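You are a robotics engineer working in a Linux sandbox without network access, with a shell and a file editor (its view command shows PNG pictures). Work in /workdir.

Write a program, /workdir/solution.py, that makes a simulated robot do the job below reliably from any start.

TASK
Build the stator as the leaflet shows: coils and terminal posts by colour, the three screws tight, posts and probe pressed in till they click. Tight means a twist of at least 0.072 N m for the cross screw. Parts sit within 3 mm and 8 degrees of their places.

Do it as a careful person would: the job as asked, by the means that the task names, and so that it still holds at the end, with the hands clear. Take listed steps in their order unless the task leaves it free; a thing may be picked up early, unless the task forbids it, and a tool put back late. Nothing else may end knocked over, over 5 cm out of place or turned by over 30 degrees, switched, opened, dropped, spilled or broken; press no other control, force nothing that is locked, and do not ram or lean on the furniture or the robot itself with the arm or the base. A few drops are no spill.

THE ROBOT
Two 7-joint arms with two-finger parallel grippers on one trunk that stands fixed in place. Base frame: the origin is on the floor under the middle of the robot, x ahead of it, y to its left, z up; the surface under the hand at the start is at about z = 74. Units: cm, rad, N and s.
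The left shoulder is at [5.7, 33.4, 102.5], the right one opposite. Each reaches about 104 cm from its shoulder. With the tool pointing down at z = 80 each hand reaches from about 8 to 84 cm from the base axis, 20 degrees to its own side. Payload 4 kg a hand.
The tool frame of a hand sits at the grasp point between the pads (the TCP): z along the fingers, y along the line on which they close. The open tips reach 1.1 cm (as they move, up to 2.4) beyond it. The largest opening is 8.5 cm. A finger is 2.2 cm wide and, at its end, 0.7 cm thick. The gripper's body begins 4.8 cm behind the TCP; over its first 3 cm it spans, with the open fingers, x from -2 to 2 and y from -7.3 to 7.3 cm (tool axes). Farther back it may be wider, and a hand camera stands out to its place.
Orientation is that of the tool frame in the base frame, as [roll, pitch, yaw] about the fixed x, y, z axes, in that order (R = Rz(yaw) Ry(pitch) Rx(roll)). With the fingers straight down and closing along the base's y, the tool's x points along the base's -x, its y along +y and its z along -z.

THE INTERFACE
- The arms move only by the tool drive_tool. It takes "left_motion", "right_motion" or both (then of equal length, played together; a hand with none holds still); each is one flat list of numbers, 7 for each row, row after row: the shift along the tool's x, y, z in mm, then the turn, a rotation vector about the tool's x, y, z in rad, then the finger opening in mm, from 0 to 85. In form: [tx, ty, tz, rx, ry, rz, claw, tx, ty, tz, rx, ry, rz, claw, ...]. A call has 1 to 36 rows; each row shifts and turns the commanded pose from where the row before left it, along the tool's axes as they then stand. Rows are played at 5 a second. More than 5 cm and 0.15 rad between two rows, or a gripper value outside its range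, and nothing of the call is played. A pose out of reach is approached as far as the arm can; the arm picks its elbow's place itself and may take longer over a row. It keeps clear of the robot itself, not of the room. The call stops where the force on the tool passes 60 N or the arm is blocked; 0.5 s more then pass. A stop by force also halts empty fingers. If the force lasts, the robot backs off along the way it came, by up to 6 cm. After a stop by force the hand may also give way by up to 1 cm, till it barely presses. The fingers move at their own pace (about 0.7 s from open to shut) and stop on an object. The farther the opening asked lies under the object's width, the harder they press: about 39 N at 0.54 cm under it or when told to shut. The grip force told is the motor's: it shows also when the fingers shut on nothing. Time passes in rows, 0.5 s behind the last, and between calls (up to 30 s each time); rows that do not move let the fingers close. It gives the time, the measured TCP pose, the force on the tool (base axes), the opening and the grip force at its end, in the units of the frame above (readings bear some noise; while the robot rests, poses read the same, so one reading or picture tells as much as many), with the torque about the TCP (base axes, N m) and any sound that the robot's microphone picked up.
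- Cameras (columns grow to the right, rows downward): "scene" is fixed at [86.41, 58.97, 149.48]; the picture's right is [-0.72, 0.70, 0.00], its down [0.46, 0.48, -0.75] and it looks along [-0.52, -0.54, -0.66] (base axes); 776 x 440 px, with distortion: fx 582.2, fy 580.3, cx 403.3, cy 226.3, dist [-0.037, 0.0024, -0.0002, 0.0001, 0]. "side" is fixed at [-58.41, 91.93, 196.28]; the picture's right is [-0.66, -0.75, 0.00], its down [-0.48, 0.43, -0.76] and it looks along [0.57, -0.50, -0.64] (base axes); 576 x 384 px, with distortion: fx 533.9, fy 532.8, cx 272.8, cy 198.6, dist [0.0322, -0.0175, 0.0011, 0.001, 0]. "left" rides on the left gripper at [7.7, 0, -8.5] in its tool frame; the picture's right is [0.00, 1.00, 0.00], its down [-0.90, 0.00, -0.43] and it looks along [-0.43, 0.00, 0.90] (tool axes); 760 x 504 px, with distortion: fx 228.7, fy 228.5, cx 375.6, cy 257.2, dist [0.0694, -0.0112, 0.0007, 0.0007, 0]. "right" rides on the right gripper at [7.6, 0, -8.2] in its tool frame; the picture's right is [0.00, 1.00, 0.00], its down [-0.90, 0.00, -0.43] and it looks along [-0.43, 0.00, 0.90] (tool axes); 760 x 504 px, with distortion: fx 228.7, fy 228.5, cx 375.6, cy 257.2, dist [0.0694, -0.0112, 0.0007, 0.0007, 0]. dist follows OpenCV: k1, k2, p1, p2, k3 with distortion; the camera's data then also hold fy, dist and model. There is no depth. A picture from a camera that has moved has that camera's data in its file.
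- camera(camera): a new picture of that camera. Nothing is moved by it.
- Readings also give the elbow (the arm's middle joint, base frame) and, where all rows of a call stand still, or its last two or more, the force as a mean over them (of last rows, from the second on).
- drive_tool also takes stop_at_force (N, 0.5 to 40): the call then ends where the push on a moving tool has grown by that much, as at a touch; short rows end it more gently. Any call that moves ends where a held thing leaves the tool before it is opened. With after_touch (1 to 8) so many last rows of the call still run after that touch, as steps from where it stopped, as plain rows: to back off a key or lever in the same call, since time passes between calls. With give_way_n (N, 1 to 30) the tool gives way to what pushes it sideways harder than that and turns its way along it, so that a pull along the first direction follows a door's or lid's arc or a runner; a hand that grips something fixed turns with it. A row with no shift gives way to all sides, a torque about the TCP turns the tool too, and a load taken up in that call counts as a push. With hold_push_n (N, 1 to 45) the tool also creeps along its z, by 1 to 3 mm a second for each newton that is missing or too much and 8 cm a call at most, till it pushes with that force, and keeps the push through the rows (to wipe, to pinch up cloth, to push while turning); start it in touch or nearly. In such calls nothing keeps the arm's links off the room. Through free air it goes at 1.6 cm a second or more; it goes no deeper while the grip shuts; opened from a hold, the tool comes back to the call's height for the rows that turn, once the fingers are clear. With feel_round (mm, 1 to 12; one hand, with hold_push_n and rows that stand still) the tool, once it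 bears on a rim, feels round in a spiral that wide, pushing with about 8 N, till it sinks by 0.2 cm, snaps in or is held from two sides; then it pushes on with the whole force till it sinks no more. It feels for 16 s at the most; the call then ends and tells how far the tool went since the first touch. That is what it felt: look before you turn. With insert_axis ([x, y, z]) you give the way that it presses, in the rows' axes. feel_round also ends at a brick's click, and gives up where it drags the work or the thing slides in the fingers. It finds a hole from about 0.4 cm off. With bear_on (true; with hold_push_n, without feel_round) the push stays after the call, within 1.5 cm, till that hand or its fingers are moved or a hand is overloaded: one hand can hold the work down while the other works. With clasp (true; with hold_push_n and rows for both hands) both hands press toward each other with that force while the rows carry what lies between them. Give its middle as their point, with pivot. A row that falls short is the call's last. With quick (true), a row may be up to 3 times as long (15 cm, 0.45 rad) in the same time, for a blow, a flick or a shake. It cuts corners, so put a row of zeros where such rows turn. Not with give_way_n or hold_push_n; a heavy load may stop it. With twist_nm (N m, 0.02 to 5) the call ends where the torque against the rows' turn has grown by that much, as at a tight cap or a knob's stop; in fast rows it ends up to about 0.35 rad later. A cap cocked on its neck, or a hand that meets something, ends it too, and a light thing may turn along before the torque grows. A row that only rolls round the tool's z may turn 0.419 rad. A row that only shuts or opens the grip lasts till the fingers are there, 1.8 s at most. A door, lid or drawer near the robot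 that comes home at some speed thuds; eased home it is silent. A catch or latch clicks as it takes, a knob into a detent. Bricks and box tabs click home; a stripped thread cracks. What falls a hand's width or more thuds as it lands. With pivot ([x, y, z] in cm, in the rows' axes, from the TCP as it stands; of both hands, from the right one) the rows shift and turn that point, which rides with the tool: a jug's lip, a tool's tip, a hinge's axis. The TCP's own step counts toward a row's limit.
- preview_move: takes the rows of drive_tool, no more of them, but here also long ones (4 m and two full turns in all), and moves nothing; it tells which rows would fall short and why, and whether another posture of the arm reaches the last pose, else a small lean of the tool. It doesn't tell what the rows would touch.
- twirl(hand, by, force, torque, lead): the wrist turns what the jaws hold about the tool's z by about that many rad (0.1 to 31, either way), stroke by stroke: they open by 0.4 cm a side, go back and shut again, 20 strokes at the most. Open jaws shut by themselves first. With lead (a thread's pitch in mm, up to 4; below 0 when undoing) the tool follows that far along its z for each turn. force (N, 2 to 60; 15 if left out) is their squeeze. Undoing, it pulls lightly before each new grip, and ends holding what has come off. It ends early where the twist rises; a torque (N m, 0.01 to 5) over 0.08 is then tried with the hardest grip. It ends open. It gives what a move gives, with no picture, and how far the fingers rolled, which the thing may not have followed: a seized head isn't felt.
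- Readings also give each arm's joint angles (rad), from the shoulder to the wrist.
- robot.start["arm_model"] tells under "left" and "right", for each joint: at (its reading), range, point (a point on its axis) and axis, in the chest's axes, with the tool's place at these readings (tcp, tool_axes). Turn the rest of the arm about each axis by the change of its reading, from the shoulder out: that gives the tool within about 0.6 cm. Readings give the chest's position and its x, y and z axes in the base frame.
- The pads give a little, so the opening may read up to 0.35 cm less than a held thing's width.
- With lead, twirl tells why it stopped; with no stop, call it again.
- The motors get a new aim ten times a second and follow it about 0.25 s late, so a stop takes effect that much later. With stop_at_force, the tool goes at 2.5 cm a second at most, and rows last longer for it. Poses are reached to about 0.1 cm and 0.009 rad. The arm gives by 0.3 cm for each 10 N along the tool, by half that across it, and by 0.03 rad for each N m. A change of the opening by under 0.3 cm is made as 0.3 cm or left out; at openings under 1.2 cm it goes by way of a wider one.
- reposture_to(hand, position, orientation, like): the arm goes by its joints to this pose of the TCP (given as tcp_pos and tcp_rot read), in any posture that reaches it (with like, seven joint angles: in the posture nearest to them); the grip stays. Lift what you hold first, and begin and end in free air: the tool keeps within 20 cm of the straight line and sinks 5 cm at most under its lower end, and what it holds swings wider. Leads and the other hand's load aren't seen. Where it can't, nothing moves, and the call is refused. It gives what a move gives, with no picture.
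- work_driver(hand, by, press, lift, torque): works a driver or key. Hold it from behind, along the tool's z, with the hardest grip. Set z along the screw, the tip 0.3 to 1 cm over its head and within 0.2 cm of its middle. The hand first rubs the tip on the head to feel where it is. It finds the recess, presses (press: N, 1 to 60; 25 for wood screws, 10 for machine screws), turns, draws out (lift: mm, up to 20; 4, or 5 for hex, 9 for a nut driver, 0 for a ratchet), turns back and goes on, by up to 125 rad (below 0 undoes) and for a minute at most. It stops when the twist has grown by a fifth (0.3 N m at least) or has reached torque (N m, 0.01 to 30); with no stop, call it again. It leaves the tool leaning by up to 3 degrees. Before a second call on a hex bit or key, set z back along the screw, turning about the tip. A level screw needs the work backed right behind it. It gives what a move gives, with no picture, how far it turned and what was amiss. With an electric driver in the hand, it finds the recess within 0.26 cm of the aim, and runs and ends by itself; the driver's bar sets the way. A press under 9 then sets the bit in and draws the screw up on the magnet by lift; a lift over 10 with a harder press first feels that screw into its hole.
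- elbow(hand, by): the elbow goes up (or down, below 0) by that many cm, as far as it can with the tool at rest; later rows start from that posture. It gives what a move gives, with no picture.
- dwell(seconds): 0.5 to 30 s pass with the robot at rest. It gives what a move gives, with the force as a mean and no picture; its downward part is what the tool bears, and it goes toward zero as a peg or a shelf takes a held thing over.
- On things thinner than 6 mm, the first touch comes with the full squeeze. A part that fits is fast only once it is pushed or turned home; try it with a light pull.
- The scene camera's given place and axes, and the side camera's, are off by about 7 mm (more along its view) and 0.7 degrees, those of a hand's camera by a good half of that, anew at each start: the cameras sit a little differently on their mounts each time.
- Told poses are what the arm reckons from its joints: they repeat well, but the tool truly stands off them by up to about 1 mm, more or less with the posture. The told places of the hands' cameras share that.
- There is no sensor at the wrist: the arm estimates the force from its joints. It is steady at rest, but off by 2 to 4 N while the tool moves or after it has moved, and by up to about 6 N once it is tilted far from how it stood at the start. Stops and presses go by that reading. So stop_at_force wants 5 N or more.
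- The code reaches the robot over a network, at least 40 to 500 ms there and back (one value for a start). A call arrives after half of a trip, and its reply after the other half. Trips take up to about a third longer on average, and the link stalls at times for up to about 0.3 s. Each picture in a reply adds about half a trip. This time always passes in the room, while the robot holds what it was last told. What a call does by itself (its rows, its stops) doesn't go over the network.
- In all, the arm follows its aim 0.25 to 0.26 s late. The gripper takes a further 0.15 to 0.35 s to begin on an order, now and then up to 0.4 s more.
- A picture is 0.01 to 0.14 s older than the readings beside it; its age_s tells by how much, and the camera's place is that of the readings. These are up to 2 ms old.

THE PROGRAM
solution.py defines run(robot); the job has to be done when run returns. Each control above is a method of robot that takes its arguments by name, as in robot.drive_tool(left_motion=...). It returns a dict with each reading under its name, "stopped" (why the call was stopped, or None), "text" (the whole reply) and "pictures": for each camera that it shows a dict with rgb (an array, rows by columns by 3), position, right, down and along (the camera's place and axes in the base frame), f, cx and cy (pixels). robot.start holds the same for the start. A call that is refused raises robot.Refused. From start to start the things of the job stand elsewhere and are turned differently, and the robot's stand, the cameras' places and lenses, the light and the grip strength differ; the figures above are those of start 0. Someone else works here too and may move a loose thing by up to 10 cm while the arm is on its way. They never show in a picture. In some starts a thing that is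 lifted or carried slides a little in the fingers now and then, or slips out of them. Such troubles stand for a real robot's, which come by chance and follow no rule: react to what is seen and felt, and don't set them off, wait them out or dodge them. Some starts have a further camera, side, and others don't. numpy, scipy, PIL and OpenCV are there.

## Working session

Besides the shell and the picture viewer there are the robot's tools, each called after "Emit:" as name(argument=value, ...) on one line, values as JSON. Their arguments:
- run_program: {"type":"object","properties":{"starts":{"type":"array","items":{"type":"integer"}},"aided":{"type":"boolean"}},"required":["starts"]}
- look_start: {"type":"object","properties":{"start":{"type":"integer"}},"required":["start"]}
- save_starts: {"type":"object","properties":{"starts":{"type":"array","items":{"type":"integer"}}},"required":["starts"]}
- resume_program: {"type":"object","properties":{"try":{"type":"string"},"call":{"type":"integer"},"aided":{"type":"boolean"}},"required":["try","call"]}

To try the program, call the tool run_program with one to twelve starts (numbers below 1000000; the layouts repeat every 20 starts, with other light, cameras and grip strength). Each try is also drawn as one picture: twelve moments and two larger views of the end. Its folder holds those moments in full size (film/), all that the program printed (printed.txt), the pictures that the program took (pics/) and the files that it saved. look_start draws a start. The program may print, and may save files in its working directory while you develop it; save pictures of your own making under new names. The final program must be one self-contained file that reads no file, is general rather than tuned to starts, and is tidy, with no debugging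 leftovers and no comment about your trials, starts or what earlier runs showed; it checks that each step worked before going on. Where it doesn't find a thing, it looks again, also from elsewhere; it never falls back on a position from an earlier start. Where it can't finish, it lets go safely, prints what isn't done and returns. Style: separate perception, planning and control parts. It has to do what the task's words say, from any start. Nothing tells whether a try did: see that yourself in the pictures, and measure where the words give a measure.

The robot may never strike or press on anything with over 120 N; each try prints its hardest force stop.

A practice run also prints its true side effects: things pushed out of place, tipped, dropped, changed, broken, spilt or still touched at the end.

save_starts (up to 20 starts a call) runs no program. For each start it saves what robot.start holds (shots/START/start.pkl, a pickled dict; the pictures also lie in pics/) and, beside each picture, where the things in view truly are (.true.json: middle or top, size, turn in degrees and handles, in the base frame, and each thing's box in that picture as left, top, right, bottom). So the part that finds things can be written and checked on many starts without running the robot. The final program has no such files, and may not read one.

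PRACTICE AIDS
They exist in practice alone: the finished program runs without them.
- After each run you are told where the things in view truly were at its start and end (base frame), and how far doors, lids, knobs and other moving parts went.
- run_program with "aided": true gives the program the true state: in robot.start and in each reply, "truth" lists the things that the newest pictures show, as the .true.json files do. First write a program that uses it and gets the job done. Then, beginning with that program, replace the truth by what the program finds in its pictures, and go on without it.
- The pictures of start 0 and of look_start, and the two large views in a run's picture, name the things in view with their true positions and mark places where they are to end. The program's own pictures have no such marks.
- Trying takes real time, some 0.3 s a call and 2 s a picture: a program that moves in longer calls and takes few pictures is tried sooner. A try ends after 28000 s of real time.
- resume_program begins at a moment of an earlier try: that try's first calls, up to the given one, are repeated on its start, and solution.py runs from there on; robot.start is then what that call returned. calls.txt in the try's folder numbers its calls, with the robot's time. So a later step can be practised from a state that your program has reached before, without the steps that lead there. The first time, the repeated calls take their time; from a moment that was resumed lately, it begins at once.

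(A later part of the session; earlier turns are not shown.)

Emit:
run_program(starts=[5,7,8,10,13,15], aided=true)

```text
start 5: the program ran to its end; ended at 1322 s after 672 calls; force stops 0; side effects: none; picture: runs/037_start5/film.png
truly, at the start (base frame, cm): stator housing middle [56.9, 2.3, 77.3], turned 29.0 degrees; red stator coil middle [57.0, 19.0, 77.1], turned -44.0 degrees; yellow stator coil middle [49.6, 25.1, 77.1], turned -163.0 degrees; blue stator coil middle [48.6, 48.9, 77.1], turned -6.0 degrees; red stator coil middle [55.1, 31.8, 77.1], turned -13.0 degrees; yellow stator coil middle [74.1, 16.4, 77.1], turned 114.0 degrees; blue stator coil middle [51.0, 38.3, 77.1], turned 108.0 degrees; connection ring middle [52.5, -18.8, 74.9], turned 10.0 degrees; cross screw middle [70.1, 3.5, 74.3], turned -8.0 degrees; cross screw middle [70.8, -5.4, 74.3], turned 178.0 degrees; cross screw middle [81.4, -17.2, 74.4], turned 174.0 degrees; red terminal post middle [82.5, -21.8, 74.7], turned 19.0 degrees; yellow terminal post middle [74.5, -26.4, 74.7], turned 104.0 degrees; blue terminal post middle [62.5, -17.6, 74.7], turned 35.0 degrees; temperature probe middle [83.0, -32.3, 74.7], turned -19.0 degrees; cross screwdriver middle [52.2, -34.7, 75.5], turned 1.0 degrees
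truly, at the end (base frame, cm): stator housing middle [56.9, 2.3, 77.3], turned 29.0 degrees; red stator coil middle [52.2, 51.8, 75.4], turned -49.0 degrees; yellow stator coil middle [76.0, 50.3, 75.4], turned -3.0 degrees; blue stator coil middle [67.7, 42.7, 77.3], turned 100.0 degrees; red stator coil middle [66.1, 44.5, 75.4], turned 105.0 degrees; yellow stator coil middle [61.5, 24.8, 75.4], turned -72.0 degrees; blue stator coil middle [77.5, 21.5, 75.4], turned -84.0 degrees; connection ring middle [52.5, -18.8, 74.9], turned 10.0 degrees; cross screw middle [46.4, -7.1, 74.3], turned 27.0 degrees; cross screw middle [78.2, -3.4, 74.3], turned 168.0 degrees; cross screw middle [81.4, -17.2, 74.4], turned 174.0 degrees; red terminal post middle [82.5, -21.8, 74.7], turned 19.0 degrees; yellow terminal post middle [74.5, -26.4, 74.7], turned 104.0 degrees; blue terminal post middle [62.5, -17.6, 74.7], turned 35.0 degrees; temperature probe middle [83.0, -32.3, 74.7], turned -19.0 degrees; cross screwdriver middle [52.2, -34.7, 75.5], turned 1.0 degrees

start 7: the program ran to its end; ended at 1272 s after 671 calls; force stops 0; side effects: none; picture: runs/037_start7/film.png
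truly, at the start (base frame, cm): stator housing middle [52.0, 8.3, 77.3], turned -110.0 degrees; red stator coil middle [45.4, 24.1, 77.1], turned -95.0 degrees; yellow stator coil middle [54.5, 32.0, 77.1], turned -86.0 degrees; blue stator coil middle [34.2, 39.7, 77.1], turned -45.0 degrees; red stator coil middle [56.0, 38.6, 77.1], turned 12.0 degrees; yellow stator coil middle [58.2, 21.8, 77.1], turned 103.0 degrees; blue stator coil middle [38.6, 31.6, 77.1], turned 120.0 degrees; connection ring middle [42.6, -15.2, 74.9], turned 166.0 degrees; cross screw middle [60.3, -6.2, 74.3], turned -101.0 degrees; cross screw middle [53.0, -9.0, 74.3], turned 144.0 degrees; cross screw middle [61.9, -20.9, 74.3], turned 12.0 degrees; red terminal post middle [54.2, -26.3, 74.7], turned 165.0 degrees; yellow terminal post middle [73.3, -28.6, 74.7], turned -1.0 degrees; blue terminal post middle [67.6, -23.3, 74.7], turned 110.0 degrees; temperature probe middle [70.2, -34.0, 74.7], turned 89.0 degrees; cross screwdriver middle [47.6, -35.4, 75.5], turned -14.0 degrees
truly, at the end (base frame, cm): stator housing middle [52.0, 8.3, 77.3], turned -110.0 degrees; red stator coil middle [52.5, 50.3, 75.4], turned 128.0 degrees; yellow stator coil middle [49.8, 27.9, 77.1], turned -8.0 degrees; blue stator coil middle [71.7, 48.9, 75.4], turned 108.0 degrees; red stator coil middle [53.3, 31.3, 75.4], turned -133.0 degrees; yellow stator coil middle [62.0, 34.0, 75.4], turned -32.0 degrees; blue stator coil middle [70.0, 27.3, 75.4], turned 98.0 degrees; connection ring middle [42.6, -15.2, 74.9], turned 166.0 degrees; cross screw middle [60.3, -6.2, 74.3], turned -101.0 degrees; cross screw middle [52.5, -10.1, 74.3], turned -140.0 degrees; cross screw middle [61.9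, -20.9, 74.3], turned 12.0 degrees; red terminal post middle [54.2, -26.3, 74.7], turned 165.0 degrees; yellow terminal post middle [73.3, -28.6, 74.7], turned -1.0 degrees; blue terminal post middle [67.6, -23.3, 74.7], turned 110.0 degrees; temperature probe middle [70.2, -34.0, 74.7], turned 89.0 degrees; cross screwdriver middle [47.6, -35.4, 75.5], turned -14.0 degrees

start 8: the program ran to its end; ended at 1522 s after 674 calls; force stops 0; side effects: none; picture: runs/037_start8/film.png
truly, at the start (base frame, cm): stator housing middle [42.6, 3.7, 77.3], turned 180.0 degrees; red stator coil middle [33.2, 16.4, 77.1], turned 84.0 degrees; yellow stator coil middle [41.6, 28.2, 77.1], turned 142.0 degrees; blue stator coil middle [28.3, 41.5, 77.1], turned -82.0 degrees; red stator coil middle [39.3, 35.1, 77.1], turned -66.0 degrees; yellow stator coil middle [42.0, 20.1, 77.1], turned 167.0 degrees; blue stator coil middle [32.1, 31.2, 77.1], turned 165.0 degrees; connection ring middle [35.3, -16.6, 74.9], turned 81.0 degrees; cross screw middle [60.7, -16.7, 74.3], turned -131.0 degrees; cross screw middle [53.8, -4.2, 74.3], turned -2.0 degrees; cross screw middle [44.9, -14.2, 74.3], turned -70.0 degrees; red terminal post middle [67.2, -27.5, 74.7], turned -93.0 degrees; yellow terminal post middle [48.5, -30.9, 74.7], turned -95.0 degrees; blue terminal post middle [58.9, -23.3, 74.7], turned 22.0 degrees; temperature probe middle [56.2, -44.9, 74.7], turned 16.0 degrees; cross screwdriver middle [35.4, -29.5, 75.5], turned 7.0 degrees
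truly, at the end (base frame, cm): stator housing middle [42.6, 3.7, 77.3], turned 180.0 degrees; red stator coil middle [39.1, -20.0, 75.9], turned 102.0 degrees; yellow stator coil middle [54.1, 46.5, 75.4], turned 99.0 degrees; blue stator coil middle [34.2, 63.2, 75.4], turned -100.0 degrees; red stator coil middle [67.5, 40.3, 75.4], turned -70.0 degrees; yellow stator coil middle [64.2, 29.8, 75.4], turned -30.0 degrees; blue stator coil middle [64.9, -37.3, 75.4], turned -33.0 degrees; connection ring middle [34.5, -16.5, 74.9], turned 79.0 degrees; cross screw middle [43.8, -11.0, 74.3], turned 122.0 degrees; cross screw middle [54.7, -5.1, 74.3], turned 3.0 degrees; cross screw middle [49.6, -16.6, 74.3], turned 121.0 degrees; red terminal post middle [67.2, -27.5, 74.7], turned -93.0 degrees; yellow terminal post middle [48.5, -30.9, 74.7], turned -95.0 degrees; blue terminal post middle [58.9, -23.3, 74.7], turned 22.0 degrees; temperature probe middle [56.2, -44.9, 74.7], turned 16.0 degrees; cross screwdriver middle [35.4, -29.5, 75.5], turned 7.0 degrees

start 10: the program ran to its end; ended at 1363 s after 713 calls; force stops 0; side effects: none; picture: runs/037_start10/film.png
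truly, at the start (base frame, cm): stator housing middle [58.9, 3.5, 77.3], turned 177.0 degrees; red stator coil middle [40.7, 4.4, 77.1], turned -141.0 degrees; yellow stator coil middle [38.2, 13.5, 77.1], turned 158.0 degrees; blue stator coil middle [31.1, 31.4, 77.1], turned -121.0 degrees; red stator coil middle [56.2, 36.0, 77.1], turned -146.0 degrees; yellow stator coil middle [43.8, 11.8, 77.1], turned -166.0 degrees; blue stator coil middle [38.8, 23.1, 77.1], turned 133.0 degrees; connection ring middle [41.6, -8.4, 74.9], turned -102.0 degrees; cross screw middle [56.0, -9.2, 74.4], turned 133.0 degrees; cross screw middle [45.6, -18.5, 74.3], turned -129.0 degrees; cross screw middle [61.4, -10.0, 74.3], turned -46.0 degrees; red terminal post middle [68.7, -25.6, 74.7], turned -89.0 degrees; yellow terminal post middle [72.0, -31.7, 74.7], turned -145.0 degrees; blue terminal post middle [51.7, -29.9, 74.7], turned -1.0 degrees; temperature probe middle [66.9, -45.8, 74.7], turned 48.0 degrees; cross screwdriver middle [45.1, -36.8, 75.5], turned -14.0 degrees
truly, at the end (base frame, cm): stator housing middle [58.9, 3.5, 77.3], turned 177.0 degrees; red stator coil middle [78.8, 27.3, 75.4], turned -96.0 degrees; yellow stator coil middle [67.9, 26.9, 75.4], turned -144.0 degrees; blue stator coil middle [66.8, -9.9, 75.4], turned 104.0 degrees; red stator coil middle [59.7, 28.2, 75.4], turned 131.0 degrees; yellow stator coil middle [65.0, 32.0, 75.4], turned -44.0 degrees; blue stator coil middle [50.4, -23.1, 75.4], turned 155.0 degrees; connection ring middle [41.6, -8.4, 74.9], turned -102.0 degrees; cross screw middle [55.0, -10.0, 74.3], turned 163.0 degrees; cross screw middle [45.3, -18.9, 74.3], turned -160.0 degrees; cross screw middle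 [61.1, -10.4, 74.3], turned 65.0 degrees; red terminal post middle [68.7, -25.6, 74.7], turned -89.0 degrees; yellow terminal post middle [72.0, -31.7, 74.7], turned -145.0 degrees; blue terminal post middle [51.7, -29.9, 74.7], turned -1.0 degrees; temperature probe middle [66.9, -45.8, 74.7], turned 48.0 degrees; cross screwdriver middle [45.1, -36.8, 75.5], turned -14.0 degrees

start 13: the program ran to its end; ended at 1535 s after 722 calls; force stops 0; side effects: none; picture: runs/037_start13/film.png
truly, at the start (base frame, cm): stator housing middle [29.3, 4.2, 77.3], turned 169.0 degrees; red stator coil middle [42.0, 12.6, 77.1], turned 154.0 degrees; yellow stator coil middle [44.8, 34.7, 77.1], turned -61.0 degrees; blue stator coil middle [33.0, 47.3, 77.1], turned -59.0 degrees; red stator coil middle [45.6, 44.2, 77.1], turned -19.0 degrees; yellow stator coil middle [41.9, 28.0, 77.1], turned -162.0 degrees; blue stator coil middle [23.8, 34.1, 77.1], turned -128.0 degrees; connection ring middle [28.5, -15.8, 74.9], turned 25.0 degrees; cross screw middle [39.4, -8.3, 74.3], turned 93.0 degrees; cross screw middle [48.0, -15.8, 75.4], turned -90.0 degrees; cross screw middle [40.9, -25.9, 74.3], turned 14.0 degrees; red terminal post middle [42.0, -22.1, 74.7], turned -2.0 degrees; yellow terminal post middle [62.6, -25.3, 74.7], turned -72.0 degrees; blue terminal post middle [56.8, -20.9, 74.7], turned -48.0 degrees; temperature probe middle [45.9, -40.8, 74.7], turned 68.0 degrees; leaflet middle [63.4, 6.9, 87.3], turned -85.0 degrees
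truly, at the end (base frame, cm): stator housing middle [29.3, 4.2, 77.3], turned 169.0 degrees; red stator coil middle [31.9, -7.5, 75.4], turned 25.0 degrees; yellow stator coil middle [48.8, 33.3, 75.4], turned 155.0 degrees; blue stator coil middle [39.8, 54.0, 75.4], turned 81.0 degrees; red stator coil middle [44.2, 24.9, 75.4], turned -23.0 degrees; yellow stator coil middle [70.6, 50.0, 75.4], turned 137.0 degrees; blue stator coil middle [61.5, -14.6, 75.6], turned -86.0 degrees; connection ring middle [28.3, -16.7, 74.9], turned 19.0 degrees; cross screw middle [40.1, -7.1, 74.3], turned 97.0 degrees; cross screw middle [48.0, -15.8, 75.4], turned -90.0 degrees; cross screw middle [41.0, -25.6, 74.3], turned 21.0 degrees; red terminal post middle [42.0, -22.1, 74.7], turned -2.0 degrees; yellow terminal post middle [62.6, -25.3, 74.7], turned -72.0 degrees; blue terminal post middle [56.8, -20.9, 74.7], turned -48.0 degrees; temperature probe middle [45.9, -40.8, 74.7], turned 68.0 degrees; cross screwdriver middle [30.7, -35.2, 75.5], turned 0.0 degrees

start 15: the program ran to its end; ended at 1136 s after 487 calls; force stops 0; side effects: none; picture: runs/037_start15/film.png
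truly, at the start (base frame, cm): stator housing middle [48.2, 1.8, 77.3], turned -113.0 degrees; red stator coil middle [36.7, 20.8, 77.1], turned 36.0 degrees; yellow stator coil middle [53.7, 18.1, 77.1], turned 35.0 degrees; blue stator coil middle [31.3, 50.2, 77.1], turned -22.0 degrees; red stator coil middle [32.7, 37.6, 77.1], turned 107.0 degrees; yellow stator coil middle [46.2, 23.6, 77.1], turned -160.0 degrees; blue stator coil middle [40.8, 31.2, 77.1], turned -90.0 degrees; connection ring middle [36.2, -21.0, 74.9], turned 172.0 degrees; cross screw middle [61.4, 2.0, 74.3], turned 21.0 degrees; cross screw middle [63.1, -12.9, 74.3], turned 3.0 degrees; cross screw middle [63.7, -4.8, 74.3], turned -17.0 degrees; red terminal post middle [62.6, -26.9, 74.7], turned -71.0 degrees; yellow terminal post middle [69.3, -23.0, 74.7], turned 4.0 degrees; blue terminal post middle [63.6, -21.2, 74.7], turned 22.0 degrees; temperature probe middle [51.4, -39.4, 74.7], turned 73.0 degrees; leaflet middle [76.7, 5.6, 87.3], turned -93.0 degrees
truly, at the end (base frame, cm): stator housing middle [48.2, 1.8, 77.3], turned -113.0 degrees; red stator coil middle [56.0, 18.8, 75.4], turned -51.0 degrees; yellow stator coil middle [43.8, 26.9, 75.4], turned -65.0 degrees; blue stator coil middle [60.2, 26.7, 75.4], turned -170.0 degrees; red stator coil middle [51.4, 27.9, 75.4], turned 160.0 degrees; yellow stator coil middle [55.6, 39.3, 75.4], turned 41.0 degrees; blue stator coil middle [38.0, 29.3, 75.4], turned 72.0 degrees; connection ring middle [36.2, -21.0, 74.9], turned 172.0 degrees; cross screw middle [60.7, 3.6, 74.3], turned 165.0 degrees; cross screw middle [32.0, 11.9, 74.3], turned 21.0 degrees; cross screw middle [60.0, -11.7, 74.3], turned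 94.0 degrees; red terminal post middle [62.6, -26.9, 74.7], turned -71.0 degrees; yellow terminal post middle [69.3, -23.0, 74.7], turned 4.0 degrees; blue terminal post middle [63.6, -21.2, 74.7], turned 22.0 degrees; temperature probe middle [51.4, -39.4, 74.7], turned 73.0 degrees; cross screwdriver middle [37.9, -34.7, 75.5], turned 6.0 degrees
```

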